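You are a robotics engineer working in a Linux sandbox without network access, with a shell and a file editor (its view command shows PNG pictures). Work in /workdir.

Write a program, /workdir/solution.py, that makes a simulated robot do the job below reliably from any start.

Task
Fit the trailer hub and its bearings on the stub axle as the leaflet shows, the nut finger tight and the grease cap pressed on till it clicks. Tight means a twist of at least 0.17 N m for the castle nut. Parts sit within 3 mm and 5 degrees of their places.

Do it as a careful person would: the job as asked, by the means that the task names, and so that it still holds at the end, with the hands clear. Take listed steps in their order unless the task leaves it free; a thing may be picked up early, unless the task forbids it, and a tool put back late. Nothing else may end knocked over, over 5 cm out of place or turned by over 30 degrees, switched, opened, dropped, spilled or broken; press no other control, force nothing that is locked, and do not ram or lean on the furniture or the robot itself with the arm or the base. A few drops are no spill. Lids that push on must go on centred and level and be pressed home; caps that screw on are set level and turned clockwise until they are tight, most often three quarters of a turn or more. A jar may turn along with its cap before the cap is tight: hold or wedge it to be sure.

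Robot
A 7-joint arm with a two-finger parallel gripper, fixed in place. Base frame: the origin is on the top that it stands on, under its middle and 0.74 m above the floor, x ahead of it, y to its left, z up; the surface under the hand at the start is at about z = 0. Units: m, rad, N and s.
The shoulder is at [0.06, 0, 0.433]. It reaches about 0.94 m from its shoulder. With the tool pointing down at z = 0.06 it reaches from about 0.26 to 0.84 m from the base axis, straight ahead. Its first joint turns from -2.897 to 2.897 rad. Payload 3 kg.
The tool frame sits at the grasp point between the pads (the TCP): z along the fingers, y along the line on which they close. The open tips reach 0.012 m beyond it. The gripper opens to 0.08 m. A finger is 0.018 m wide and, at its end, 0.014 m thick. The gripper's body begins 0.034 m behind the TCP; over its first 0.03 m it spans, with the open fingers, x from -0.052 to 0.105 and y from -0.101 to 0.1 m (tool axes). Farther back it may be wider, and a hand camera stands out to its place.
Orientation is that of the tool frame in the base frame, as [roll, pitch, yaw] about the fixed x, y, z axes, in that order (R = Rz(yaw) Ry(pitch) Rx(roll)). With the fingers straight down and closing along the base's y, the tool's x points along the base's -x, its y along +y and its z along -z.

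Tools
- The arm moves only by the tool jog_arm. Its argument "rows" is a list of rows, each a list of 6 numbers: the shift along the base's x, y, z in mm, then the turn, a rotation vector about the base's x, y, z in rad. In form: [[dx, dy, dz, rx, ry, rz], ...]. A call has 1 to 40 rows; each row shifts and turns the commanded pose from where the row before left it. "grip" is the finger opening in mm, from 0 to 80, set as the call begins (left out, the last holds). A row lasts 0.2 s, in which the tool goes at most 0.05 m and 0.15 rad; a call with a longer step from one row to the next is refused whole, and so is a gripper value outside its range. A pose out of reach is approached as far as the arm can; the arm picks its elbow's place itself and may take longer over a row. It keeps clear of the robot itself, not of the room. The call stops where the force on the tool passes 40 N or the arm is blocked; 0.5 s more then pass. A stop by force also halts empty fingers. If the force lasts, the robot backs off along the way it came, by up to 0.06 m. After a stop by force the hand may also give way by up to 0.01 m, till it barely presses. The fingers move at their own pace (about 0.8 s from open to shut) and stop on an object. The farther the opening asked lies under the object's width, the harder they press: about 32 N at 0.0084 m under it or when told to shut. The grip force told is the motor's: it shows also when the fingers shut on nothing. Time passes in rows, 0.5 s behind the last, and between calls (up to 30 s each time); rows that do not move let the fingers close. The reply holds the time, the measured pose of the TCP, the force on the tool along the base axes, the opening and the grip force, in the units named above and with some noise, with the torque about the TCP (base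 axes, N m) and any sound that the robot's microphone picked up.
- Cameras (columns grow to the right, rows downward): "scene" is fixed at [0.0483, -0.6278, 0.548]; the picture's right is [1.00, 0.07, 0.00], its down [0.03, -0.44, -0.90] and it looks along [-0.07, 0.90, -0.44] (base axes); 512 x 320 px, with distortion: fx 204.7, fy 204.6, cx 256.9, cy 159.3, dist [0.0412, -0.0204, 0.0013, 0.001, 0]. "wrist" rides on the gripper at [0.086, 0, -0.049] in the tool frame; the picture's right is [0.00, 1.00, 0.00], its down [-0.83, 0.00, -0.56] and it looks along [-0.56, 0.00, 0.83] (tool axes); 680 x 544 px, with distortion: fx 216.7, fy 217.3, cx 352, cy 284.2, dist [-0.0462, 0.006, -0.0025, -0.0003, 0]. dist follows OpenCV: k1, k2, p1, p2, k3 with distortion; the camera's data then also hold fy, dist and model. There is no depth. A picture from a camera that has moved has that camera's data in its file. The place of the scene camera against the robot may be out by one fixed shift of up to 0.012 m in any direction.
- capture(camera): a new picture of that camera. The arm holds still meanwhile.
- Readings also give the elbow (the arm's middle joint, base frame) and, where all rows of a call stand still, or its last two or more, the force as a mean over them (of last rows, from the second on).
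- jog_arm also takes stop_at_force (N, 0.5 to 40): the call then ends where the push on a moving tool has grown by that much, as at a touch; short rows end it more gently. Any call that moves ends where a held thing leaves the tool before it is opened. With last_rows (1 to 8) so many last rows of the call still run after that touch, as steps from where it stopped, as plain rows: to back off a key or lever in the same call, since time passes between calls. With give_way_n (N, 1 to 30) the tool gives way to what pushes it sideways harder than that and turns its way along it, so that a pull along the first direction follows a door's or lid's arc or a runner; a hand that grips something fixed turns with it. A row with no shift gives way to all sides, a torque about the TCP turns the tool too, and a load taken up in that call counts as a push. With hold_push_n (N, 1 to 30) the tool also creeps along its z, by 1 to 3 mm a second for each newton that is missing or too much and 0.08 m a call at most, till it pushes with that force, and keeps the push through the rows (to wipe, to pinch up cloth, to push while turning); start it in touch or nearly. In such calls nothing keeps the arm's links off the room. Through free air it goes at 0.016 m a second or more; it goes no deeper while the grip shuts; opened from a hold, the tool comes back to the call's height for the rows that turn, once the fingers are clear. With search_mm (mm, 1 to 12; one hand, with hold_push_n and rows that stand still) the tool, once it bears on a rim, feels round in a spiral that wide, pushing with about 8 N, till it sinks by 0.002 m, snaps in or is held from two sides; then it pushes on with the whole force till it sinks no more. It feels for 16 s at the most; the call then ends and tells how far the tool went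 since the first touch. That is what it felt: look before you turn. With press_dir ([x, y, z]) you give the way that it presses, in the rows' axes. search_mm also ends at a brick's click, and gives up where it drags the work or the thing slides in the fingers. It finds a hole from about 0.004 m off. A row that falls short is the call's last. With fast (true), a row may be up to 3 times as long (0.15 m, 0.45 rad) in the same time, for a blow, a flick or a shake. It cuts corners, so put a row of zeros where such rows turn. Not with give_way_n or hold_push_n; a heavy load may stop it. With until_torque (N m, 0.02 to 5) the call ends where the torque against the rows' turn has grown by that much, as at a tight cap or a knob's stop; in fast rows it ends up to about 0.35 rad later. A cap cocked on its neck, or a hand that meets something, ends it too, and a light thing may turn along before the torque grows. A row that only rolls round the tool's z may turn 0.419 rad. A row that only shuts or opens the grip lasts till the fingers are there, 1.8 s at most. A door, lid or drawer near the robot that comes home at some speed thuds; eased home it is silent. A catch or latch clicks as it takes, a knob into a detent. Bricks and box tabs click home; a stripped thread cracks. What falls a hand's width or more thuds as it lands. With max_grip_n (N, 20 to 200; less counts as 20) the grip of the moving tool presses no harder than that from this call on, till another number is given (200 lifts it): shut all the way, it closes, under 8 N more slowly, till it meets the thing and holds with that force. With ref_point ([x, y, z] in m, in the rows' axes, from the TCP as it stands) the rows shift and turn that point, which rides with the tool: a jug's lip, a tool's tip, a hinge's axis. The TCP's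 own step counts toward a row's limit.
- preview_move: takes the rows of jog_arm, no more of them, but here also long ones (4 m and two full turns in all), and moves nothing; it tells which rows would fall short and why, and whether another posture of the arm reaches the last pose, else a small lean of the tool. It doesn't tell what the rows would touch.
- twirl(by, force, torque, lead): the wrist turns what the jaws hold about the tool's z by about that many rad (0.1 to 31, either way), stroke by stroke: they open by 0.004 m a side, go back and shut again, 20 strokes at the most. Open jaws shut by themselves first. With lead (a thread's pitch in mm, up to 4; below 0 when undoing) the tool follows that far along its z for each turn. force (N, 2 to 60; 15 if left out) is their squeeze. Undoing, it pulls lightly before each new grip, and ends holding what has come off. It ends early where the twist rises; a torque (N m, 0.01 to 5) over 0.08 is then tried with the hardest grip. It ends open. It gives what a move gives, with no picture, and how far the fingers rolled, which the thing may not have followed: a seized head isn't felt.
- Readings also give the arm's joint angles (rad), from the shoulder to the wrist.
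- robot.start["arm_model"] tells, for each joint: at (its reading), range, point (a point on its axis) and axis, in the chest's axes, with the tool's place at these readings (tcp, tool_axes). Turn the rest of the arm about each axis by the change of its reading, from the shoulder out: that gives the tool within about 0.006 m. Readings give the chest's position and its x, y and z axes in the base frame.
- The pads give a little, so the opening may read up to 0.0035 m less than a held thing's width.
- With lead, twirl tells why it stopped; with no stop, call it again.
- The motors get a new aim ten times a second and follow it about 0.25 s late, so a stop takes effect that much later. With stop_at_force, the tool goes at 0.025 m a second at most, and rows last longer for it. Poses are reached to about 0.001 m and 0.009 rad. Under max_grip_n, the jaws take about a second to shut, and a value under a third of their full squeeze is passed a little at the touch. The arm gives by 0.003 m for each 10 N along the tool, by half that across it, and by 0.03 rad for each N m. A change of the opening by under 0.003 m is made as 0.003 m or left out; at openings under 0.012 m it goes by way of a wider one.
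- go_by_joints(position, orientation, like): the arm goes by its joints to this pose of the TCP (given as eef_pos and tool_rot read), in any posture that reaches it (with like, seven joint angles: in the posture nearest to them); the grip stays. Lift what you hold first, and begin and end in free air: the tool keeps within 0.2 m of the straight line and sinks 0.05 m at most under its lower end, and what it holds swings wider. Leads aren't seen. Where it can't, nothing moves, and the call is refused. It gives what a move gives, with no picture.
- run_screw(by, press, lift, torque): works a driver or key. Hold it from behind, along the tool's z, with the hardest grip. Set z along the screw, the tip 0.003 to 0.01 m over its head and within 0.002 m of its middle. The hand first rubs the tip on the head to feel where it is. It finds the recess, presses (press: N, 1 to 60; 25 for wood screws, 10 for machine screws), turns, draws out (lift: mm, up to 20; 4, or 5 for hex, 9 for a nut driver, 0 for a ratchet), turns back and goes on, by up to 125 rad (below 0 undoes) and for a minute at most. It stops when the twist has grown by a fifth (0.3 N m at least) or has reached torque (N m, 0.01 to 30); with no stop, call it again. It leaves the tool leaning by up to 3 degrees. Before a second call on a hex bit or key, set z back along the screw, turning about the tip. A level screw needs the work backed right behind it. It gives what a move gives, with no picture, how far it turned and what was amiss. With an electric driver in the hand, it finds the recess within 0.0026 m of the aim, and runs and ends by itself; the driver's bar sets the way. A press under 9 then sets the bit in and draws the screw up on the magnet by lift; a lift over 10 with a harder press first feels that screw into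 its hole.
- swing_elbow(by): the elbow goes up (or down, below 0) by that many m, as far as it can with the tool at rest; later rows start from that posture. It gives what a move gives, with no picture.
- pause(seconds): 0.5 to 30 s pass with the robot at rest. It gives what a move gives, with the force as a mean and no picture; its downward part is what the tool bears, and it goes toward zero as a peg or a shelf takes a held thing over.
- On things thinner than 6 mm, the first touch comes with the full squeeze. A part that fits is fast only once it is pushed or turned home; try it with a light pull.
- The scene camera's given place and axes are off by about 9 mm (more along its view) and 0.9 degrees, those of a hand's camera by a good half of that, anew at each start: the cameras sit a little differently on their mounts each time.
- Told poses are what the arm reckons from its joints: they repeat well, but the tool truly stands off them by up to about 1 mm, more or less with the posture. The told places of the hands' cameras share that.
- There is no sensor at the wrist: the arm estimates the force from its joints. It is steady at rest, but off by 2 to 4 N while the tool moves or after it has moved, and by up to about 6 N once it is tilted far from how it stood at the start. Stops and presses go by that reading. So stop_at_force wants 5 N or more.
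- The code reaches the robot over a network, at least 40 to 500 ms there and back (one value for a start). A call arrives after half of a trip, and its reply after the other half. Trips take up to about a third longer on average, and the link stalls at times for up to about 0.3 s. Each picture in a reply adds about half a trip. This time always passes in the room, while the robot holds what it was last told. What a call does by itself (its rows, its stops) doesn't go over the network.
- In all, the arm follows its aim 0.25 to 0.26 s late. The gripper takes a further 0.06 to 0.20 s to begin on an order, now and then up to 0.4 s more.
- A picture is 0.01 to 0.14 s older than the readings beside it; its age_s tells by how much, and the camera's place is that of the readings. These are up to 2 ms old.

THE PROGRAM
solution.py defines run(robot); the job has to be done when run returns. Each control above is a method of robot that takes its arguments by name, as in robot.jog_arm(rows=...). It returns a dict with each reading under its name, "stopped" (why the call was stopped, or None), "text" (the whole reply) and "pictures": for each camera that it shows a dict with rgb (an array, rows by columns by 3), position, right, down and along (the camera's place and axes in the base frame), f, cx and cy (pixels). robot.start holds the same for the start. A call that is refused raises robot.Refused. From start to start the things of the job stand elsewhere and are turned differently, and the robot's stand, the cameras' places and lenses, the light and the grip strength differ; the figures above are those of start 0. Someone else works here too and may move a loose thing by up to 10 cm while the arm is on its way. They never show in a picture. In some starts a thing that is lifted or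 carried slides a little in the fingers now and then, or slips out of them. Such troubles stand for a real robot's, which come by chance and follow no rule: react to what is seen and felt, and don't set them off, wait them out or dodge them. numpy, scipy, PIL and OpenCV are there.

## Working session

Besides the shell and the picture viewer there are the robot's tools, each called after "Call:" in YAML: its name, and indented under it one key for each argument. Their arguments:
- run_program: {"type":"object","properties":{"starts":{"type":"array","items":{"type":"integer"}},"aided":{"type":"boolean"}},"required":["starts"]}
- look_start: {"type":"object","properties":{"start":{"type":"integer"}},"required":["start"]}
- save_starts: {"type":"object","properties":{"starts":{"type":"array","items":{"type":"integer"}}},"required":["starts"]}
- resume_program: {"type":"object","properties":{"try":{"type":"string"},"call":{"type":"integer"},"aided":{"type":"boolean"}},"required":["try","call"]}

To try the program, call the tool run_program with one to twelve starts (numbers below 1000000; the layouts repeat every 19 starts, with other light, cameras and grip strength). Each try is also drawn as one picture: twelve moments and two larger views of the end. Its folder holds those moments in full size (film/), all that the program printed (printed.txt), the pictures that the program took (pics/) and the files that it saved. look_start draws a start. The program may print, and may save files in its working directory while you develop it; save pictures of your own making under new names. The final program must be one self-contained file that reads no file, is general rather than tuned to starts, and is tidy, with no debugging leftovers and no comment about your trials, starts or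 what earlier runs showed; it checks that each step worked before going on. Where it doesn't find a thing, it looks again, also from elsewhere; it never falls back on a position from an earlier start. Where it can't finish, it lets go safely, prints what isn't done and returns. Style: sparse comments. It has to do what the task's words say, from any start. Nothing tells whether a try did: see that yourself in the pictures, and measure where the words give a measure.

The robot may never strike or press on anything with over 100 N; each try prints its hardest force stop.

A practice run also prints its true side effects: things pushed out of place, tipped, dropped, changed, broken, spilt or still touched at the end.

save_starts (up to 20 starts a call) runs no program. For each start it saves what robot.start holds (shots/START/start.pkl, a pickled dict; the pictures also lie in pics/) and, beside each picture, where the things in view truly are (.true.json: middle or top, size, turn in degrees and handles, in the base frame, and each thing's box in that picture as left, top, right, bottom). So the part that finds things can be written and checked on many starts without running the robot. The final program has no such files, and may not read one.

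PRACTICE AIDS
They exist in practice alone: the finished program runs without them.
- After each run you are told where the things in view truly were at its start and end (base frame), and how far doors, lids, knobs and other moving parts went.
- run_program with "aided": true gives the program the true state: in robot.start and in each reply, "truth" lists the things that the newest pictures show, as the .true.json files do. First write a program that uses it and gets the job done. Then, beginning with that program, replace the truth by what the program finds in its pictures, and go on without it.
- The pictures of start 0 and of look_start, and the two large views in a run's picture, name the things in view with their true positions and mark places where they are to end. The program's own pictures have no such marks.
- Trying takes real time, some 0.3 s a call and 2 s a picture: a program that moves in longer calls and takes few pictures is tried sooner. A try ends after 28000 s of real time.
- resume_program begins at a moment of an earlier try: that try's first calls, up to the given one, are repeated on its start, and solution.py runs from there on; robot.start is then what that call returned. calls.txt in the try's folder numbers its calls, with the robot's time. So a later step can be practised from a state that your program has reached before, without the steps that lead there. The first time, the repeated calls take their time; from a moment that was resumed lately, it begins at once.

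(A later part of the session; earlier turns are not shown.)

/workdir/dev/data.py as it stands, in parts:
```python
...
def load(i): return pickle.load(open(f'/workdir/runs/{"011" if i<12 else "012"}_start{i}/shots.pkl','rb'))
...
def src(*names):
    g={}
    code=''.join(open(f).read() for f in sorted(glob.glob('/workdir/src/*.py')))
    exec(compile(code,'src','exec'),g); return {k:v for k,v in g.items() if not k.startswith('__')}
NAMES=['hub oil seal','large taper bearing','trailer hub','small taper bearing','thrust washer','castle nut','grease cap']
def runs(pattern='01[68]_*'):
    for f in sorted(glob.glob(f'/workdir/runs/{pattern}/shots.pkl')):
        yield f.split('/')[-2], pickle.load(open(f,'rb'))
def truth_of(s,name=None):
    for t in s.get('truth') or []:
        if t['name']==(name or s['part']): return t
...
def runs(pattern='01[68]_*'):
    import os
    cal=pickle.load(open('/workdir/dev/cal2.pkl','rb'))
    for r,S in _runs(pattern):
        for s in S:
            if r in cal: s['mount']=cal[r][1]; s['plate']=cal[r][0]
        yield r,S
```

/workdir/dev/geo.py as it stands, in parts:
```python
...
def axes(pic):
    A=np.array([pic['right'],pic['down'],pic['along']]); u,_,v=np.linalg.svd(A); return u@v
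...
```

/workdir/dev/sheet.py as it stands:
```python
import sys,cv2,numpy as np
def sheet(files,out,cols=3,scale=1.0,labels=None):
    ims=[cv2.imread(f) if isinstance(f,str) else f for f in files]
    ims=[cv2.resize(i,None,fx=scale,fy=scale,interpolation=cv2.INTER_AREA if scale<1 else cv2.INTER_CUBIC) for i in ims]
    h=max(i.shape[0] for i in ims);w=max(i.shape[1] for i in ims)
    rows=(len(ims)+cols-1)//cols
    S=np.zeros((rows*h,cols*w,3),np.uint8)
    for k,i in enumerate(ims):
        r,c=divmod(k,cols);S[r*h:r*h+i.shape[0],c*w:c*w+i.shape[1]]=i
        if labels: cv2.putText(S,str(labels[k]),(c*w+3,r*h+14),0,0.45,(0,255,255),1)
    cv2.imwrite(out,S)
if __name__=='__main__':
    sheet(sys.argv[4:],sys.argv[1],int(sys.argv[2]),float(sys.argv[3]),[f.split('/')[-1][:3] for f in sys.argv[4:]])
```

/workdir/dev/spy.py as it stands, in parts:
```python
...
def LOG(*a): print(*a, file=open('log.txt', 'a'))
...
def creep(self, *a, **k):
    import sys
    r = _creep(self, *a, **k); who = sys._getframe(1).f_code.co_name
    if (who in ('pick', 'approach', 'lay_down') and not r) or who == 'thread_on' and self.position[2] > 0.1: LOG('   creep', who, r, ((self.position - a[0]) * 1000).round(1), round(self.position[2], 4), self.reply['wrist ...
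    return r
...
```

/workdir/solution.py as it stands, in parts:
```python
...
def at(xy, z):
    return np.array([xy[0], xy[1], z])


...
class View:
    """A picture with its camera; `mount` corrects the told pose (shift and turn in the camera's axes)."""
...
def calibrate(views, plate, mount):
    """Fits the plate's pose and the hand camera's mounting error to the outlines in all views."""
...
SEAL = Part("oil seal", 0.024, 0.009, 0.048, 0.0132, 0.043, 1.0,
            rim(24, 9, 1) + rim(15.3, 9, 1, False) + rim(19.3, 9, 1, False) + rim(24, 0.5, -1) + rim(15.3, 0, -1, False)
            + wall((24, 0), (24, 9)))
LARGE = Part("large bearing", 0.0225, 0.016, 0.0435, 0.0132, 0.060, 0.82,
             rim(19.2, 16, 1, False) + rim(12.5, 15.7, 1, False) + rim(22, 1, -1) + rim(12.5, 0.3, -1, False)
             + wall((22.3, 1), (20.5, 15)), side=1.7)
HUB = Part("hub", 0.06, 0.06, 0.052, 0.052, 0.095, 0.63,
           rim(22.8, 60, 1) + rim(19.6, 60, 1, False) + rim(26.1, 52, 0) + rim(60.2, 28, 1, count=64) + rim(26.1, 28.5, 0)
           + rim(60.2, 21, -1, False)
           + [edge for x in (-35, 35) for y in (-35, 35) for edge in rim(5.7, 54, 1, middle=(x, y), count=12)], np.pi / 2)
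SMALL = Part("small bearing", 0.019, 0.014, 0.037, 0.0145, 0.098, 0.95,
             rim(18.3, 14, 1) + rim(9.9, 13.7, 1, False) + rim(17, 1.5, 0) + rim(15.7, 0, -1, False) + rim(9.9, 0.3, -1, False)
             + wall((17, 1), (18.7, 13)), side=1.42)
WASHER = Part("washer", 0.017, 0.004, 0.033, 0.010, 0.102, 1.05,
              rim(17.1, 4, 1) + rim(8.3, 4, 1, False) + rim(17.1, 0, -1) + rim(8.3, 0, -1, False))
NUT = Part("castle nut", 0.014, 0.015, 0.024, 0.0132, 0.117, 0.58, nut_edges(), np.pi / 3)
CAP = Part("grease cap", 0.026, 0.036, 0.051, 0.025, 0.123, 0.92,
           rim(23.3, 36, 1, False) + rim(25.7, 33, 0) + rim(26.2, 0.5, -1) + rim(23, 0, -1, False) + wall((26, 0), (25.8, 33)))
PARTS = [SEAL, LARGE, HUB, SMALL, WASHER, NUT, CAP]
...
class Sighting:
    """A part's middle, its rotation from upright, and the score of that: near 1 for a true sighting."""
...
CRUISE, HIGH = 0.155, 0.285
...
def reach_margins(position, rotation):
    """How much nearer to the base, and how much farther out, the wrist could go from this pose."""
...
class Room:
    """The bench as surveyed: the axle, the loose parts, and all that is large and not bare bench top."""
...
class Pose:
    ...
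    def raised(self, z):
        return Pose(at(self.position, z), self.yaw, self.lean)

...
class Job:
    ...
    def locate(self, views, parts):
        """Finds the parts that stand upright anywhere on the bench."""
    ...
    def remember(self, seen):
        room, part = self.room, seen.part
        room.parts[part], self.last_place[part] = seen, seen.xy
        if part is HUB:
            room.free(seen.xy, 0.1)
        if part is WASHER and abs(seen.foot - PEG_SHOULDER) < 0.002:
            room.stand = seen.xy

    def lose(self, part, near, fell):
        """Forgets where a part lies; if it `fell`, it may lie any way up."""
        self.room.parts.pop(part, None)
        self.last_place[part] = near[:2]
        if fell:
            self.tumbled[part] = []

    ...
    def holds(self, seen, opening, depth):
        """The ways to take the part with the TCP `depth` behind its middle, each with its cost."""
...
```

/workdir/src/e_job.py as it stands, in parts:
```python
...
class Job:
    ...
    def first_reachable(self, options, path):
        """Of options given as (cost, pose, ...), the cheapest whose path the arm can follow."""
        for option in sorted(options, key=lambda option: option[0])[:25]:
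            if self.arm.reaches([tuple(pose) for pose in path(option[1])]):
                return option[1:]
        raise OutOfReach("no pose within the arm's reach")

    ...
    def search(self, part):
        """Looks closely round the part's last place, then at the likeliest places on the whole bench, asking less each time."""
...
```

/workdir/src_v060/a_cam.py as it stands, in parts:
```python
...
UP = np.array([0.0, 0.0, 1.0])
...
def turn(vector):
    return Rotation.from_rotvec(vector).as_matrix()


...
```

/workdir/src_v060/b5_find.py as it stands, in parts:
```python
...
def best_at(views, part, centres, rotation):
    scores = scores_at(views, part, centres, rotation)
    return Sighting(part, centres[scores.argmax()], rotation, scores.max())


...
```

```bash
cd /workdir && cat dev/data.py; cat runs/060_start216/pics/003_wrist.json; ls dev; awk '$2>300 && $2<720' runs/060_start216/calls.txt | awk '{printf "%s:%s:%s ", $1,$2,substr($4,1,3)}'
```

```text
import pickle,glob,sys,numpy as np,cv2
sys.path.insert(0,'/workdir/dev')
from sheet import sheet
def bgr(a): return np.ascontiguousarray(a[...,::-1])
def load(i): return pickle.load(open(f'/workdir/runs/{"011" if i<12 else "012"}_start{i}/shots.pkl','rb'))
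def truths(S):
    T={}
    for s in S:
        for t in s.get('truth') or []: T.setdefault(t['name'],t)
    return T
def src(*names):
    g={}
    code=''.join(open(f).read() for f in sorted(glob.glob('/workdir/src/*.py')))
    exec(compile(code,'src','exec'),g); return {k:v for k,v in g.items() if not k.startswith('__')}
NAMES=['hub oil seal','large taper bearing','trailer hub','small taper bearing','thrust washer','castle nut','grease cap']
def runs(pattern='01[68]_*'):
    for f in sorted(glob.glob(f'/workdir/runs/{pattern}/shots.pkl')):
        yield f.split('/')[-2], pickle.load(open(f,'rb'))
def truth_of(s,name=None):
    for t in s.get('truth') or []:
        if t['name']==(name or s['part']): return t
_runs=runs
def runs(pattern='01[68]_*'):
    import os
    cal=pickle.load(open('/workdir/dev/cal2.pkl','rb'))
    for r,S in _runs(pattern):
        for s in S:
            if r in cal: s['mount']=cal[r][1]; s['plate']=cal[r][0]
        yield r,S
{"position": [0.2589, 0.5423, 0.3338], "right": [0.4167, 0.909, -0.0033], "down": [0.7485, -0.3411, 0.5686], "along": [0.5158, -0.2394, -0.8226], "f": 216.7, "cx": 352.0, "cy": 284.2, "fy": 217.3, "dist": [-0.0462, 0.006, -0.0025, -0.0003, 0], "model": "radial", "age_s": 0.042}a.png
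aided1.py
aided2.py
b.png
c.png
cal.pkl
cal2.pkl
capflip.py
collect1.py
crops.py
data.py
drops.py
e1.py
e10.py
e11.py
e12.py
e13.py
e14.py
e15.py
e16.py
e2.py
e3.py
e4.py
e5.py
e6.py
e7.py
e8.py
e9.py
ep.sh
faults.py
fixed5.pkl
geo.py
hough.py
kin.py
last_solution.py
lg.sh
lib0.py
limit.py
m1.py
m2.py
near.sh
o.png
o1.png
plate0.py
provoke.py
r145.py
r147.py
r161.py
r203.py
recal.py
restore.py
seats.py
sheet.py
shots.py
side_cases.pkl
slips.py
smallflip.py
spy.py
t_77.py
t_aniso.py
t_bend.py
t_cal.py
t_cal2.py
t_conf.py
t_err.py
t_find.py
t_hunt.py
t_hunt2.py
t_lie.py
t_match.py
t_nut.py
t_nut2.py
t_path.py
t_ph.py
t_plan.py
t_q2.py
t_reach.py
t_rough.py
t_side.py
t_side2.py
t_side3.py
t_survey.py
t_v.py
t_way.py
126:302.4:jog 127:302.6:cap 128:304.3:pre 129:304.6:pre 130:304.8:pre 131:305.1:pre 132:305.3:pre 133:305.6:pre 134:305.8:pre 135:306.1:pre 136:306.4:pre 137:306.6:pre 138:306.9:pre 139:307.1:pre 140:307.4:pre 141:307.6:pre 142:307.9:pre 143:308.1:pre 144:308.4:pre 145:308.7:pre 146:308.9:pre 147:309.2:pre 148:309.4:pre 149:309.7:pre 150:309.9:pre 151:310.2:pre 152:310.5:pre 153:311.7:jog 154:312.8:jog 155:313.1:cap 156:316.6:jog 157:316.8:cap 158:320.3:jog 159:320.6:cap 160:324.1:jog 161:324.4:cap 162:326.1:pre 163:326.3:pre 164:326.6:pre 165:326.9:pre 166:327.1:pre 167:327.4:pre 168:327.6:pre 169:327.9:pre 170:328.1:pre 171:328.4:pre 172:328.7:pre 173:328.9:pre 174:329.2:pre 175:329.4:pre 176:329.7:pre 177:330.0:pre 178:330.2:pre 179:330.5:pre 180:330.7:pre 181:331.0:pre 182:331.2:pre 183:331.5:pre 184:331.8:pre 185:332.1:pre 186:332.3:pre 187:333.5:jog 188:334.7:jog 189:334.9:cap 190:338.4:jog 191:338.7:cap 192:342.2:jog 193:342.4:cap 194:346.0:jog 195:346.3:cap 196:347.9:pre 197:348.2:pre 198:348.4:pre 199:348.7:pre 200:348.9:pre 201:349.2:pre 202:349.5:pre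 203:349.7:pre 204:350.0:pre 205:350.2:pre 206:350.5:pre 207:350.8:pre 208:351.0:pre 209:351.3:pre 210:351.6:pre 211:351.9:pre 212:352.1:pre 213:352.4:pre 214:352.6:pre 215:352.9:pre 216:353.1:pre 217:353.4:pre 218:353.7:pre 219:353.9:pre 220:354.2:pre 221:355.3:jog 222:356.5:jog 223:356.8:cap 224:360.3:jog 225:360.5:cap 226:364.0:jog 227:364.3:cap 228:367.8:jog 229:368.1:cap 230:369.6:pre 231:369.9:pre 232:370.1:pre 233:370.4:pre 234:370.6:pre 235:370.9:pre 236:371.2:pre 237:371.4:pre 238:371.7:pre 239:372.0:pre 240:372.2:pre 241:372.5:pre 242:372.7:pre 243:373.0:pre 244:373.2:pre 245:373.5:pre 246:373.7:pre 247:374.0:pre 248:374.3:pre 249:374.5:pre 250:374.8:pre 251:375.0:pre 252:375.3:pre 253:375.6:pre 254:375.9:pre 255:377.1:jog 256:378.2:jog 257:378.4:cap 258:381.9:jog 259:382.2:cap 260:385.7:jog 261:385.9:cap 262:389.4:jog 263:389.7:cap 264:392.9:jog 265:394.1:jog 266:395.8:jog 267:397.0:jog 268:397.3:cap 269:400.8:jog 270:401.1:cap 271:404.6:jog 272:404.8:cap 273:408.3:jog 274:408.6:cap 275:409.9:jog 276:441.6:jog 277:443.0:jog 278:445.0:jog 279:446.2:jog 280:446.4:cap 281:449.9:jog 282:450.2:cap 283:453.7:jog 284:454.0:cap 285:457.5:jog 286:457.7:cap 287:465.8:jog 288:467.3:jog 289:468.5:jog 290:470.3:jog 291:472.6:jog 292:472.9:cap 293:476.4:jog 294:476.7:cap 295:480.2:jog 296:480.4:cap 297:483.9:jog 298:484.2:cap 299:486.7:jog 300:518.5:jog 301:519.9:jog 302:522.0:jog 303:523.2:jog 304:523.5:cap 305:526.9:jog 306:527.3:cap 307:530.8:jog 308:531.0:cap 309:534.5:jog 310:534.8:cap 311:540.1:pre 312:540.4:pre 313:540.6:pre 314:540.9:pre 315:541.2:pre 316:541.4:pre 317:541.7:pre 318:542.0:pre 319:542.2:pre 320:542.5:pre 321:542.7:pre 322:543.0:pre 323:543.3:pre 324:543.5:pre 325:543.8:pre 326:544.0:pre 327:544.3:pre 328:544.5:pre 329:544.8:pre 330:545.1:pre 331:545.3:pre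 332:545.6:pre 333:545.8:pre 334:546.1:pre 335:546.4:pre 336:550.5:jog 337:554.4:go_ 338:556.0:jog 339:557.8:jog 340:562.4:jog 341:564.5:jog 342:565.7:jog 343:566.0:cap 344:569.4:jog 345:569.7:cap 346:573.2:jog 347:573.5:cap 348:577.0:jog 349:577.2:cap 350:580.4:jog 351:581.6:jog 352:583.3:jog 353:584.5:jog 354:584.8:cap 355:588.3:jog 356:588.5:cap 357:592.1:jog 358:592.3:cap 359:595.8:jog 360:596.0:cap 361:597.3:jog 362:629.1:jog 363:630.5:jog 364:631.6:jog 365:631.9:cap 366:635.4:jog 367:635.6:cap 368:639.1:jog 369:639.4:cap 370:642.9:jog 371:643.1:cap 372:652.6:jog 373:653.8:jog 374:655.0:jog 375:656.8:jog 376:659.1:jog 377:659.3:cap 378:662.8:jog 379:663.1:cap 380:666.6:jog 381:666.8:cap 382:670.3:jog 383:670.6:cap 384:673.1:jog 385:704.8:jog 386:706.6:jog 387:708.8:jog 388:710.0:jog 389:710.2:cap 390:713.7:jog 391:714.0:cap 392:717.5:jog 393:717.7:cap 
```

```bash
cd /workdir && cat > dev/restore2.py <<'E'

def pics_of(run):
    import glob, json
    out = []
    for f in sorted(glob.glob('/workdir/runs/%s/pics/*_wrist.json' % run), key=lambda f: int(f.split('/')[-1].split('_')[0])):
        if '.true' in f: continue
        d = {k: (np.array(v) if isinstance(v, list) else v) for k, v in json.load(open(f)).items()}
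        d['rgb'] = cv2.imread(f[:-4] + 'png')[..., ::-1].copy(); d['call'] = int(f.split('/')[-1].split('_')[0]); out.append(d)
    return out[1:]
def restore2(job, run, part, near=None, fell=True):
    """dev: rebuild the job's state from an earlier try's pictures"""
    S = pics_of(run); V = [View(s) for s in S[:4]]
    plate = next(p for p in map(find_plate, V) if p is not None)
    plate, mount, _ = calibrate(V, plate, np.zeros(6)); plate, mount, _ = calibrate(V + [View(s, mount) for s in S[4:8]], plate, mount)
    job.arm.mount = mount; job.room = room = Room(plate, V); job.locate(V, [HUB, WASHER, SEAL, CAP, LARGE, SMALL, NUT])
    k = PARTS.index(part); job.waiting = PARTS[k:]; room.hub_fitted = k > 2
    for p in PARTS[:k]: room.parts.pop(p, None)
    if near is not None: job.lose(part, np.array(near), fell)
    job.survey = lambda: None
    return S
E
cat > dev/r216.py <<'E'

def main(job):
    restore2(job, '060_start216', SMALL, (0.149, 0.231), False)
    seen = Sighting(SMALL, np.array([0.149, 0.231, 0.007]), np.eye(3), 1); job.remember(seen)
    LOG('at', job.arm.position, job.arm.yaw, job.arm.reply['joint angles'])
    opts = sorted(job.holds(seen, SMALL.width + 0.014, SMALL.grasp - SMALL.height / 2), key=lambda o: o[0]); LOG(len(opts))
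    for c, p, g in opts[:25:3] + opts[25:250:8]:
        rows = job.arm.rows([tuple(p.raised(CRUISE)), tuple(p)], 0.12, 0.45)
        try: a = job.robot.preview_move(rows=np.array(rows).tolist())
        except job.robot.Refused as e: a = 'REFUSED %s' % e
        LOG('%.1f yaw %.2f lean %s pitch %.0f gap %.3f' % (c, p.yaw, p.lean.round(2), np.degrees(g.pitch), g.gap), np.round(reach_margins(p.position, p.rotation)[0], 3), np.round(reach_margins(at(p.position, CRUISE), p.rotation)[0], 3), len(rows), a['text'][:260] if isinstance(a, dict) else a[:260])
E
cat src/*.py dev/spy.py dev/restore2.py dev/r216.py > solution.py
```

```text
(no output)
```

Call:
resume_program:
  try: "060_start216"
  call: 161
  aided: true

```text
start 216: the program ran to its end; ended at 358 s after 28 calls; force stops 0; side effects: none; picture: runs/062_start216/film.png
truly, at the start (base frame, m): hub oil seal middle [0.329, 0.14, 0.005], turned 109.0 degrees; large taper bearing middle [0.305, 0.331, 0.008], turned -121.0 degrees; trailer hub middle [0.349, 0.68, 0.03], turned -98.0 degrees; small taper bearing middle [0.189, 0.299, 0.007], turned 50.0 degrees; thrust washer middle [0.25, 0.252, 0.018], turned 90.0 degrees; castle nut middle [0.351, 0.205, 0.008], turned 58.0 degrees; grease cap middle [0.399, 0.32, 0.018], turned 121.0 degrees; hub leaflet middle [-0.004, 0.485, 0.133], turned 90.0 degrees
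truly, at the end (base frame, m): trailer hub middle [0.315, 0.45, 0.065], turned -98.0 degrees; small taper bearing middle [0.149, 0.231, 0.007], turned 50.0 degrees; thrust washer middle [0.25, 0.252, 0.018], turned 90.0 degrees; castle nut middle [0.351, 0.205, 0.008], turned 58.0 degrees; grease cap middle [0.399, 0.32, 0.018], turned 121.0 degrees; hub leaflet middle [-0.004, 0.485, 0.133], turned 90.0 degrees
```

```bash
cd /workdir; cut -c1-330 runs/062_start216/log.txt
```

```text
at [0.1988 0.297  0.1548] 4.134567486413164 [0.667, 0.14, 0.361, 2.904, -0.368, 0.124, -2.745]
175
1.7 yaw 1.75 lean [-0.09 -0.02  0.  ] pitch -5 gap 0.019 0.001 -0.047 8 would fall short: row 8 (row 8: the arm would meet the robot's body; short by 0.055 m and 0.0 rad; no clear posture reaches the last pose from here; it does with the tool turned by [-0.524, -0.087, 0.0] rad about the base axes)
2.6 yaw 2.09 lean [-0.15 -0.09  0.  ] pitch -10 gap 0.021 0.009 -0.039 7 would fall short: row 6, 7 (row 6: the arm would meet the robot's body; short by 0.034 m and 0.0 rad; no clear posture reaches the last pose from here)
2.9 yaw 1.75 lean [-0.17 -0.03  0.  ] pitch -10 gap 0.016 0.017 -0.031 8 would fall short: row 7, 8 (row 7: the arm would meet the robot's body; short by 0.014 m and 0.0 rad; no clear posture reaches the last pose from here; it does with the tool turned by [-0.209, 0.14, -0.035] rad about the base axes)
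3.5 yaw 2.27 lean [-0.2  -0.17  0.  ] pitch -15 gap 0.023 0.012 -0.035 7 would fall short: row 6, 7 (row 6: the arm would meet the robot's body; short by 0.037 m and 0.0 rad; no clear posture reaches the last pose from here)
3.6 yaw 3.49 lean [-0.06  0.16  0.  ] pitch 10 gap 0.005 0.01 -0.038 4 would fall short: row 4 (row 4: the arm would meet the robot's body; short by 0.048 m and 0.0 rad; no clear posture reaches the last pose from here; it does with the tool turned by [-0.489, -0.175, 0.087] rad about the base axes)
3.8 yaw 1.57 lean [-0.09 -0.    0.  ] pitch -5 gap 0.002 0.002 -0.046 8 would fall short: row 8 (row 8: the arm would meet the robot's body; short by 0.034 m and 0.0 rad; no clear posture reaches the last pose from here; it does with the tool turned by [-0.192, 0.192, -0.017] rad about the base axes)
4.5 yaw 2.44 lean [-0.22 -0.27  0.  ] pitch -20 gap 0.016 0.01 -0.035 7 would fall short: row 6, 7 (row 6: the arm would meet the robot's body; short by 0.038 m and 0.0 rad; no clear posture reaches the last pose from here)
4.8 yaw 2.09 lean [-0.3  -0.17  0.  ] pitch -20 gap 0.007 0.033 -0.014 8 would fall short: row 7, 8 (row 7: the arm would meet the robot's body; short by 0.034 m and 0.0 rad; no clear posture reaches the last pose from here; it does with the tool turned by [-0.489, 0.122, -0.122] rad about the base axes)
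5.0 yaw 1.92 lean [-0.33 -0.12  0.  ] pitch -20 gap 0.014 0.043 -0.006 8 would fall short: row 7, 8 (row 7: the arm would meet the robot's body; short by 0.032 m and 0.0 rad; no clear posture reaches the last pose from here; it does with the tool turned by [-0.227, -0.454, 0.122] rad about the base axes)
5.0 yaw 0.00 lean [-0.    0.35  0.  ] pitch -20 gap 0.018 0.012 -0.033 12 would fall short: row 11, 12 (row 11: the arm would meet the robot's body; short by 0.031 m and 0.0 rad; another posture of the arm reaches the last pose)
6.3 yaw 1.75 lean [-0.34 -0.06  0.  ] pitch -20 gap 0.004 0.051 0.002 9 would fall short: row 8, 9 (row 8: the arm would meet the robot's body; short by 0.029 m and 0.0 rad; no clear posture reaches the last pose from here; it does with the tool turned by [-0.262, -0.052, 0.0] rad about the base axes)
7.6 yaw 0.52 lean [-0.26  0.45  0.  ] pitch -30 gap 0.012 0.076 0.028 12 every row is in reach
9.1 yaw 0.70 lean [-0.34  0.4   0.  ] pitch -30 gap 0.003 0.088 0.039 11 every row is in reach
13.3 yaw 0.17 lean [-0.14  0.77  0.  ] pitch -45 gap 0.002 0.072 0.04 13 would fall short: row 12, 13 (row 12: the arm would meet the robot's body; short by 0.022 m and 0.0 rad; another posture of the arm reaches the last pose)
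19.5 yaw 2.09 lean [-0.38 -0.22  0.  ] pitch -25 gap -0.003 0.045 -0.001 8 would fall short: row 7, 8 (row 7: the arm would meet the robot's body; short by 0.035 m and 0.0 rad; no clear posture reaches the last pose from here; it does with the tool turned by [-0.454, -0.262, 0.0] rad about the base axes)
20.4 yaw 0.87 lean [-0.13  0.11  0.  ] pitch -10 gap -0.012 0.021 -0.028 10 would fall short: row 10 (row 10: the arm would meet the robot's body; short by 0.025 m and 0.0 rad; no clear posture reaches the last pose from here; it does with the tool turned by [-0.401, 0.332, 0.0] rad about the base axes)
21.0 yaw 3.14 lean [ 0.    0.26 -0.  ] pitch 15 gap -0.001 0.005 -0.041 5 would fall short: row 4, 5 (row 4: the arm would meet the robot's body; short by 0.032 m and 0.0 rad; no clear posture reaches the last pose from here; it does with the tool turned by [-0.175, 0.192, 0.052] rad about the base axes)
21.5 yaw 1.40 lean [-0.17  0.03  0.  ] pitch -10 gap -0.014 0.022 -0.027 9 would fall short: row 9 (row 9: the arm would meet the robot's body; short by 0.025 m and 0.0 rad; no clear posture reaches the last pose from here; it does with the tool turned by [-0.524, 0.087, 0.0] rad about the base axes)
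22.3 yaw 3.84 lean [-0.28  0.33  0.  ] pitch 25 gap -0.001 0.07 0.021 4 would fall short: row 4 (row 4: the arm would meet the robot's body; short by 0.032 m and 0.0 rad; no clear posture reaches the last pose from here; it does with the tool turned by [-0.244, 0.035, 0.07] rad about the base axes)
23.3 yaw 1.22 lean [-0.16  0.06  0.  ] pitch -10 gap -0.018 0.023 -0.026 9 would fall short: row 9 (row 9: the arm would meet the robot's body; short by 0.025 m and 0.0 rad; no clear posture reaches the last pose from here; it does with the tool turned by [-0.489, 0.175, 0.0] rad about the base axes)
24.0 yaw -0.17 lean [ 0.14  0.77 -0.  ] pitch -45 gap -0.002 0.018 -0.004 14 would fall short: row 13, 14 (row 13: the arm would meet the robot's body; short by 0.035 m and 0.0 rad; another posture of the arm reaches the last pose)
24.6 yaw 1.22 lean [-0.25  0.09  0.  ] pitch -15 gap -0.019 0.043 -0.007 10 would fall short: row 10 (row 10: the arm would meet the robot's body; short by 0.017 m and 0.0 rad; no clear posture reaches the last pose from here; it does with the tool turned by [-0.244, 0.087, 0.0] rad about the base axes)
26.7 yaw 1.40 lean [-0.34  0.06  0.  ] pitch -20 gap -0.021 0.062 0.011 9 would fall short: row 9 (row 9: the arm would meet the robot's body; short by 0.01 m and 0.0 rad; no clear posture reaches the last pose from here; it does with the tool turned by [-0.262, 0.052, 0.0] rad about the base axes)
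28.4 yaw 3.14 lean [ 0.    0.35 -0.  ] pitch 20 gap -0.006 0.012 -0.033 5 would fall short: row 4, 5 (row 4: the arm would meet the robot's body; short by 0.031 m and 0.0 rad; no clear posture reaches the last pose from here; it does with the tool turned by [-0.244, 0.0, 0.087] rad about the base axes)
30.7 yaw 2.09 lean [-0.53 -0.31  0.  ] pitch -35 gap -0.025 0.069 0.026 8 would fall short: row 7, 8 (row 7: the arm would meet the robot's body; short by 0.035 m and 0.0 rad; no clear posture reaches the last pose from here; it does with the tool turned by [-0.227, -0.122, 0.0] rad about the base axes)
34.1 yaw 1.75 lean [-0.69 -0.12  0.  ] pitch -40 gap -0.031 0.118 0.073 9 would fall short: row 8, 9 (row 8: the arm would meet the robot's body; short by 0.026 m and 0.0 rad; another posture of the arm reaches the last pose)
37.4 yaw 1.75 lean [-0.77 -0.14  0.  ] pitch -45 gap -0.039 0.134 0.092 10 would fall short: row 9, 10 (row 9: the arm would meet the robot's body; short by 0.025 m and 0.0 rad; another posture of the arm reaches the last pose)
48.4 yaw 2.27 lean [-0.53 -0.45  0.  ] pitch -40 gap -0.068 0.058 0.022 8 would fall short: row 7, 8 (row 7: the arm would meet the robot's body; short by 0.035 m and 0.0 rad; no clear posture reaches the last pose from here; it does with the tool turned by [-0.105, -0.454, 0.244] rad about the base axes)
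```

```bash
cd /workdir && sed -i 's/key=lambda option: option\[0\])\[:25\]/key=lambda option: option[0])[:200]/' src/e_job.py && grep -n ":200\]" src/e_job.py; awk '$2>985 && $2<1190' runs/060_start217/calls.txt | awk '{printf "%s:%s:%s ", $1,$2,substr($4,1,3)}'; ls runs/060_start217/film; ls runs/060_start217/pics/*.png | tail -8
```

```text
62:        for option in sorted(options, key=lambda option: option[0])[:200]:
324:986.4:jog 325:987.8:jog 326:988.7:pre 327:990.2:jog 328:992.5:jog 329:992.9:cap 330:994.1:pre 331:995.5:jog 332:997.2:jog 333:997.6:cap 334:999.4:jog 335:1000.7:jog 336:1009.6:jog 337:1012.8:jog 338:1014.5:jog 339:1016.8:jog 340:1019.4:jog 341:1020.7:jog 342:1022.1:jog 343:1031.0:jog 344:1032.5:jog 345:1034.0:jog 346:1035.4:jog 347:1036.7:jog 348:1045.6:jog 349:1047.5:jog 350:1049.0:jog 351:1050.3:jog 352:1051.7:jog 353:1053.0:jog 354:1054.4:jog 355:1063.3:jog 356:1065.4:jog 357:1066.9:jog 358:1068.2:jog 359:1069.6:jog 360:1078.3:jog 361:1079.9:jog 362:1081.2:jog 363:1082.5:jog 364:1091.5:jog 365:1093.4:jog 366:1094.9:jog 367:1096.2:jog 368:1097.6:jog 369:1098.9:jog 370:1106.8:jog 371:1108.3:jog 372:1109.6:jog 373:1111.0:jog 374:1119.9:jog 375:1122.1:jog 376:1123.6:jog 377:1124.9:jog 378:1126.2:jog 379:1127.6:jog 380:1135.9:jog 381:1137.4:jog 382:1138.8:jog 383:1140.1:jog 384:1148.0:jog 385:1149.6:jog 386:1150.9:jog 387:1152.2:jog 388:1161.2:jog 389:1163.1:jog 390:1164.8:jog 391:1166.4:jog 392:1168.2:jog 393:1169.5:jog 394:1170.9:jog 395:1176.2:jog 396:1177.5:jog 397:1183.1:jog 398:1184.4:jog 399:1185.8:jog 400:1187.1:jog 401:1188.5:jog 00_0s.png
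01_60s.png
02_87s.png
03_133s.png
04_221s.png
05_287s.png
06_405s.png
07_503s.png
08_691s.png
09_1022s.png
10_1136s.png
11_1325s.png
runs/060_start217/pics/329_wrist.png
runs/060_start217/pics/331_wrist.png
runs/060_start217/pics/333_wrist.png
runs/060_start217/pics/335_wrist.png
runs/060_start217/pics/340_wrist.png
runs/060_start217/pics/345_wrist.png
runs/060_start217/pics/376_wrist.png
runs/060_start217/pics/380_wrist.png
```

```bash
cd /workdir && cat > dev/r217.py <<'E'

def main(job):
    restore2(job, '060_start217', CAP)
    arm = job.arm
    def tell(tag):
        r = job.robot.capture(camera='wrist'); cv2.imwrite('x_%s.png' % tag, r['pictures']['wrist']['rgb'][..., ::-1])
        LOG(tag, arm.position, arm.yaw, arm.lean.round(3), arm.width, arm.reply['wrist_force'])
        for t in r['truth']:
            if t['name'] in ('grease cap', 'trailer hub', 'castle nut', 'thrust washer', 'small taper bearing'): LOG('    ', t)
    LOG('axle', job.room.axle)
    tell('a')
    arm.creep(at(arm.position, 0.08), arm.yaw, arm.lean); tell('b')
E
cat src/*.py dev/spy.py dev/restore2.py dev/r217.py > solution.py
```

```text
(no output)
```

Call:
resume_program:
  try: "060_start217"
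  call: 342
  aided: true

```text
start 217: the program ran to its end; ended at 1053 s after 4 calls; force stops 0; side effects: wh cap is still touched; picture: runs/063_start217/film.png
truly, at the start (base frame, m): hub oil seal middle [0.685, 0.333, 0.005], turned -144.0 degrees; large taper bearing middle [0.461, 0.283, 0.008], turned 19.0 degrees; trailer hub middle [0.311, -0.015, 0.03], turned -153.0 degrees; small taper bearing middle [0.655, 0.128, 0.007], turned 73.0 degrees; thrust washer middle [0.67, 0.246, 0.018], turned -135.0 degrees; castle nut middle [0.431, 0.055, 0.008], turned -34.0 degrees; grease cap middle [0.36, 0.237, 0.018], turned -171.0 degrees; hub leaflet middle [0.742, -0.039, 0.133], turned -135.0 degrees
truly, at the end (base frame, m): trailer hub middle [0.484, 0.152, 0.065], turned -151.0 degrees; grease cap middle [0.484, 0.152, 0.106], turned -170.0 degrees; hub leaflet middle [0.742, -0.039, 0.133], turned -135.0 degrees
```

```bash
cd /workdir && cut -c1-230 runs/063_start217/log.txt; python - <<'E'
import cv2,numpy as np
a=[cv2.resize(cv2.imread(f'/workdir/runs/063_start217/x_{k}.png')[230:480,220:480],None,fx=2,fy=2,interpolation=cv2.INTER_CUBIC) for k in 'ab']
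cv2.imwrite('/workdir/dev/o.png',np.hstack(a))
E
grep -h "cap" -A3 runs/061_start217/log.txt | tail -12 | cut -c1-150
```

```text
axle [0.48301924 0.15215675]
a [0.4827 0.1525 0.153 ] -1.0515926535897935 [-0.002  0.003  0.   ] 0.0503 [3.3, -0.2, 1.6]
     {'name': 'trailer hub', 'centre': [0.484, 0.152, 0.065], 'size': [0.12, 0.12, 0.06], 'yaw': -151.0, 'tilt': 0, 'foot_top_z': [0.035, 0.095]}
     {'name': 'small taper bearing', 'centre': [0.485, 0.152, 0.091], 'size': [0.038, 0.038, 0.014], 'yaw': 73.0, 'tilt': 0, 'foot_top_z': [0.084, 0.098]}
     {'name': 'thrust washer', 'centre': [0.484, 0.152, 0.1], 'size': [0.034, 0.034, 0.004], 'yaw': -131.0, 'tilt': 0, 'foot_top_z': [0.098, 0.102]}
     {'name': 'castle nut', 'centre': [0.484, 0.152, 0.109], 'size': [0.024, 0.028, 0.015], 'yaw': -102.0, 'tilt': 0, 'foot_top_z': [0.102, 0.117]}
     {'name': 'grease cap', 'centre': [0.484, 0.151, 0.139], 'size': [0.052, 0.052, 0.036], 'yaw': -170.0, 'tilt': 0, 'foot_top_z': [0.12, 0.157]}
b [0.4834 0.1532 0.1209] -1.0515926535897937 [-0.002  0.003  0.   ] 0.0503 [1.7, 0.1, 2.7]
     {'name': 'trailer hub', 'centre': [0.484, 0.152, 0.065], 'size': [0.12, 0.12, 0.06], 'yaw': -151.0, 'tilt': 0, 'foot_top_z': [0.035, 0.095]}
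     {'name': 'small taper bearing', 'centre': [0.485, 0.152, 0.091], 'size': [0.038, 0.038, 0.014], 'yaw': 73.0, 'tilt': 0, 'foot_top_z': [0.084, 0.098]}
     {'name': 'thrust washer', 'centre': [0.484, 0.152, 0.1], 'size': [0.034, 0.034, 0.004], 'yaw': -131.0, 'tilt': 0, 'foot_top_z': [0.098, 0.102]}
     {'name': 'castle nut', 'centre': [0.484, 0.152, 0.109], 'size': [0.024, 0.028, 0.015], 'yaw': -102.0, 'tilt': 0, 'foot_top_z': [0.102, 0.117]}
     {'name': 'grease cap', 'centre': [0.484, 0.152, 0.106], 'size': [0.052, 0.052, 0.036], 'yaw': -170.0, 'tilt': 0, 'foot_top_z': [0.088, 0.124]}
    grease cap sc 0.89 tilt 0 at [0.357, 0.237, 0.018] err [-3.2, -0.4, 0.0] true tilt 0
    large bearing sc 1.05 tilt 0 at [0.459, 0.283, 0.008] err [-2.2, -0.4, 0.0] true tilt 0
    small bearing sc 1.05 tilt 0 at [0.653, 0.129, 0.007] err [-2.2, 0.8, 0.0] true tilt 0
    castle nut sc 0.87 tilt 0 at [0.43, 0.055, 0.008] err [-1.2, -0.4, -0.5] true tilt 0
--
803 confirm grease cap sc 0.94 tilt 0 at [0.359, 0.237, 0.018] err [-1.4, -0.4, 0.0] true tilt 0
822 pick grease cap width 0.0508 force 21.9 offset [-0.5  0.5  6.2]
   creep thread_on False [ 0.4  0.1 13.1] 0.1123 [0.7, 0.8, 5.2]
842 thread_on foot 0.0881
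  ~ 860.2 snap
863 press_home grease cap proud 0.1
```

View /workdir/dev/o.png

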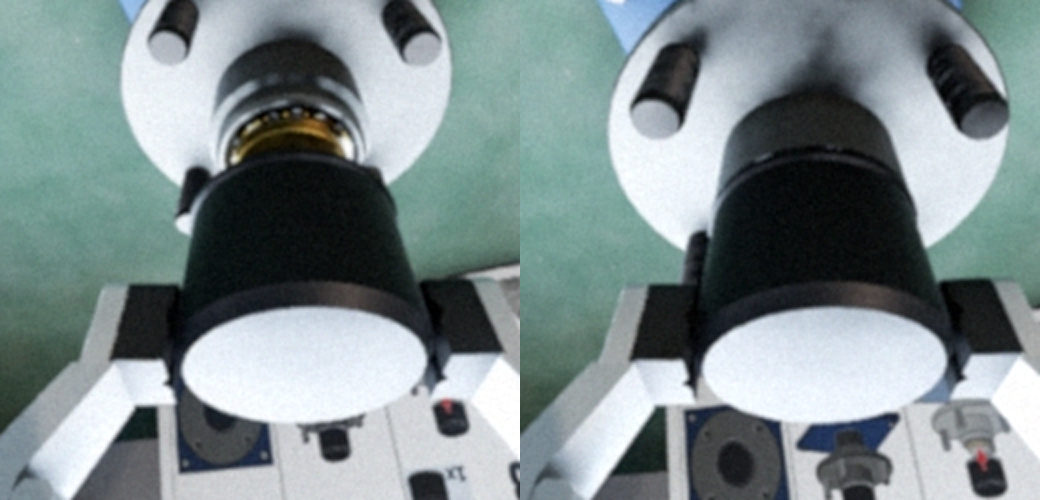

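```bash
cd /workdir; python - <<'E'
import glob,re,collections
feet=collections.defaultdict(list)
for f in sorted(glob.glob('/workdir/runs/0[3-6]*/log.txt')):
    part=None;n=0
    for l in open(f):
        m=re.search(r' pick (.*) width',l)
        if m: part=m.group(1);n=0
        if 'creep thread_on' in l: n+=1
        m=re.search(r'thread_on (foot ([\d.]+)|None)',l)
        if m: feet[part].append((m.group(2) and float(m.group(2)),n,f.split('/')[-2]))
for p,v in feet.items():
    print(p,len(v),sorted(collections.Counter(round(x[0]*1000) if x[0] else -1 for x in v).items()))
    print('    multi',[(x[0],x[1],x[2][:3]+x[2][9:]) for x in v if x[1]>1][:30])
E
```

```text
oil seal 90 [(66, 3), (67, 28), (68, 52), (69, 7)]
    multi []
large bearing 87 [(66, 2), (67, 30), (68, 48), (69, 7)]
    multi []
hub 85 [(33, 1), (34, 10), (35, 62), (36, 1), (38, 3), (40, 2), (42, 5), (43, 1)]
    multi []
small bearing 85 [(72, 1), (92, 11), (93, 45), (94, 24), (95, 2), (98, 1), (100, 1)]
    multi []
washer 75 [(97, 5), (98, 13), (99, 1), (100, 28), (101, 20), (102, 5), (107, 1), (110, 1), (112, 1)]
    multi []
castle nut 69 [(110, 5), (111, 55), (112, 9)]
    multi [(0.1112, 2, '046127'), (0.1118, 2, '046133')]
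grease cap 69 [(87, 1), (88, 58), (89, 7), (91, 2), (103, 1)]
    multi [(0.1034, 10, '03168'), (0.0882, 10, '03690')]
```

```bash
cd /workdir && grep -A16 "pick grease cap" runs/031_start68/log.txt | tail -18 | cut -c1-140;  grep -A16 "pick grease cap" runs/036_start90/log.txt | tail -18 | cut -c1-140
```

```text
860 pick grease cap width 0.0508 force 17.7 offset [0.3 0.2 6.9]
   creep thread_on False [-0.3 -0.3 28.5] 0.1284 [-1.1, -0.8, 0.5]
   creep thread_on False [-0.6  0.2 29.2] 0.1291 [-1.9, 0.7, 3.9]
   creep thread_on False [ 0.4 -0.4 28.8] 0.1287 [0.4, -0.6, 2.4]
   creep thread_on False [ 0.9  0.2 34.7] 0.1346 [-0.4, 0.6, 1.0]
   creep thread_on False [ 0.6  0.8 28.6] 0.1285 [-1.5, 1.2, 3.0]
   creep thread_on False [-0.8  0.5 29.8] 0.1297 [-0.3, -0.4, 2.7]
   creep thread_on False [-0.3  0.8 35. ] 0.1349 [0.3, 0.0, 1.1]
   creep thread_on False [ 0.9  0.6 34.1] 0.134 [0.3, -0.5, -0.2]
   creep thread_on False [-0.1  0.9 34.7] 0.1346 [-0.5, 0.4, 1.6]
   creep thread_on False [-0.1  0.  28.4] 0.1283 [-0.9, -0.2, 3.2]
968 thread_on foot 0.1034 force [-0.9, -0.2, 3.2]
  ~ 990.1 snap
992 press_home grease cap proud 0.4
795 pick grease cap width 0.0507 force 22.1 offset [-0.1  0.8  7. ]
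   creep thread_on False [-0.3 -0.1 20.2] 0.1202 [0.7, -0.4, 0.7]
   creep thread_on False [ 0.4  0.6 19.9] 0.1199 [-0.1, -0.6, -0.1]
   creep thread_on False [-0.3 -0.  19.7] 0.1197 [1.4, -1.0, 0.3]
   creep thread_on False [-1.2  0.  17.1] 0.1171 [1.1, -0.7, -0.1]
   creep thread_on False [ 0.2 -0.  20.2] 0.1202 [2.2, -0.5, 0.3]
   creep thread_on False [ 0.2 -0.2 19.9] 0.1199 [0.2, -0.4, 0.0]
   creep thread_on False [-0.   0.6 20.1] 0.1201 [1.4, -0.4, 0.6]
   creep thread_on False [-0.1  0.1 20.1] 0.1201 [0.2, -0.6, -0.2]
   creep thread_on False [-0.2  0.3 19.8] 0.1198 [0.1, -1.2, -0.3]
   creep thread_on False [-1.   0.3 13.2] 0.1132 [0.2, -1.0, 0.5]
948 thread_on foot 0.0882
  ~ 962.9 snap
965 press_home grease cap proud 0.3
```

```bash
cd /workdir && cat > dev/t_inhand.py <<'E'
import sys,time; sys.path.insert(0,'/workdir/dev')
from data import *
globals().update(src())
P=dict(zip(NAMES,PARTS)); res={}
for r,S in runs('01[68]_*'):
    for s in S:
        if s['tag'] not in ('over','low') or s.get('part') not in ('grease cap','castle nut','thrust washer'): continue
        t=truth_of(s); part=P[s['part']]
        if t is None or t['centre'][2]<0.09: continue
        v=View(s,s['mount']); c=np.array(t['centre']); right=v.axes[0]; fwd=np.cross(UP,right); fwd/=np.linalg.norm(fwd)
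        C=np.array([c+a*fwd+b*UP+d*right for a in np.arange(-8,8.1,1)/1000 for b in np.arange(-12,12.1,1)/1000 for d in (-0.001,0,0.001)])
        R=turn(np.radians(t['yaw'])*UP)
        seen=best_at([v],part,C,R); e=(seen.centre-c)*1000
        res.setdefault((part.name,s['tag']),[]).append('%.0f/%.0f:%.2f'%(e@fwd,e[2],seen.score))
for k,v in res.items(): print(k,' '.join(v))
E
python dev/t_inhand.py
```

```text
('washer', 'over') -1/-1:0.81 1/1:0.82 -2/-1:0.85 -1/0:0.88 -2/-1:0.80 -1/-1:0.80 -2/-1:0.82 1/0:0.74 -4/-3:0.82 -2/-2:0.81 -3/-3:0.72 4/2:0.71 1/1:0.74 -1/-1:0.76 -2/-1:0.84
('castle nut', 'over') 1/1:1.02 1/1:0.84 -2/-1:0.89 -0/1:0.98 1/2:1.01 1/0:1.00 -2/0:0.93 1/1:0.78 0/-1:0.82 -1/0:0.90 2/1:1.07 -1/-1:0.89 3/2:0.54 1/1:0.85 -0/-0:1.02
('grease cap', 'over') -1/0:0.81 2/1:0.84 0/0:1.05 1/-0:0.93 1/1:0.80 2/1:0.72 2/1:0.95 -4/0:0.90 -1/-1:0.85 -1/-1:0.82 1/0:0.88 0/0:0.88 -1/0:0.73 0/1:0.88 0/1:0.98
```

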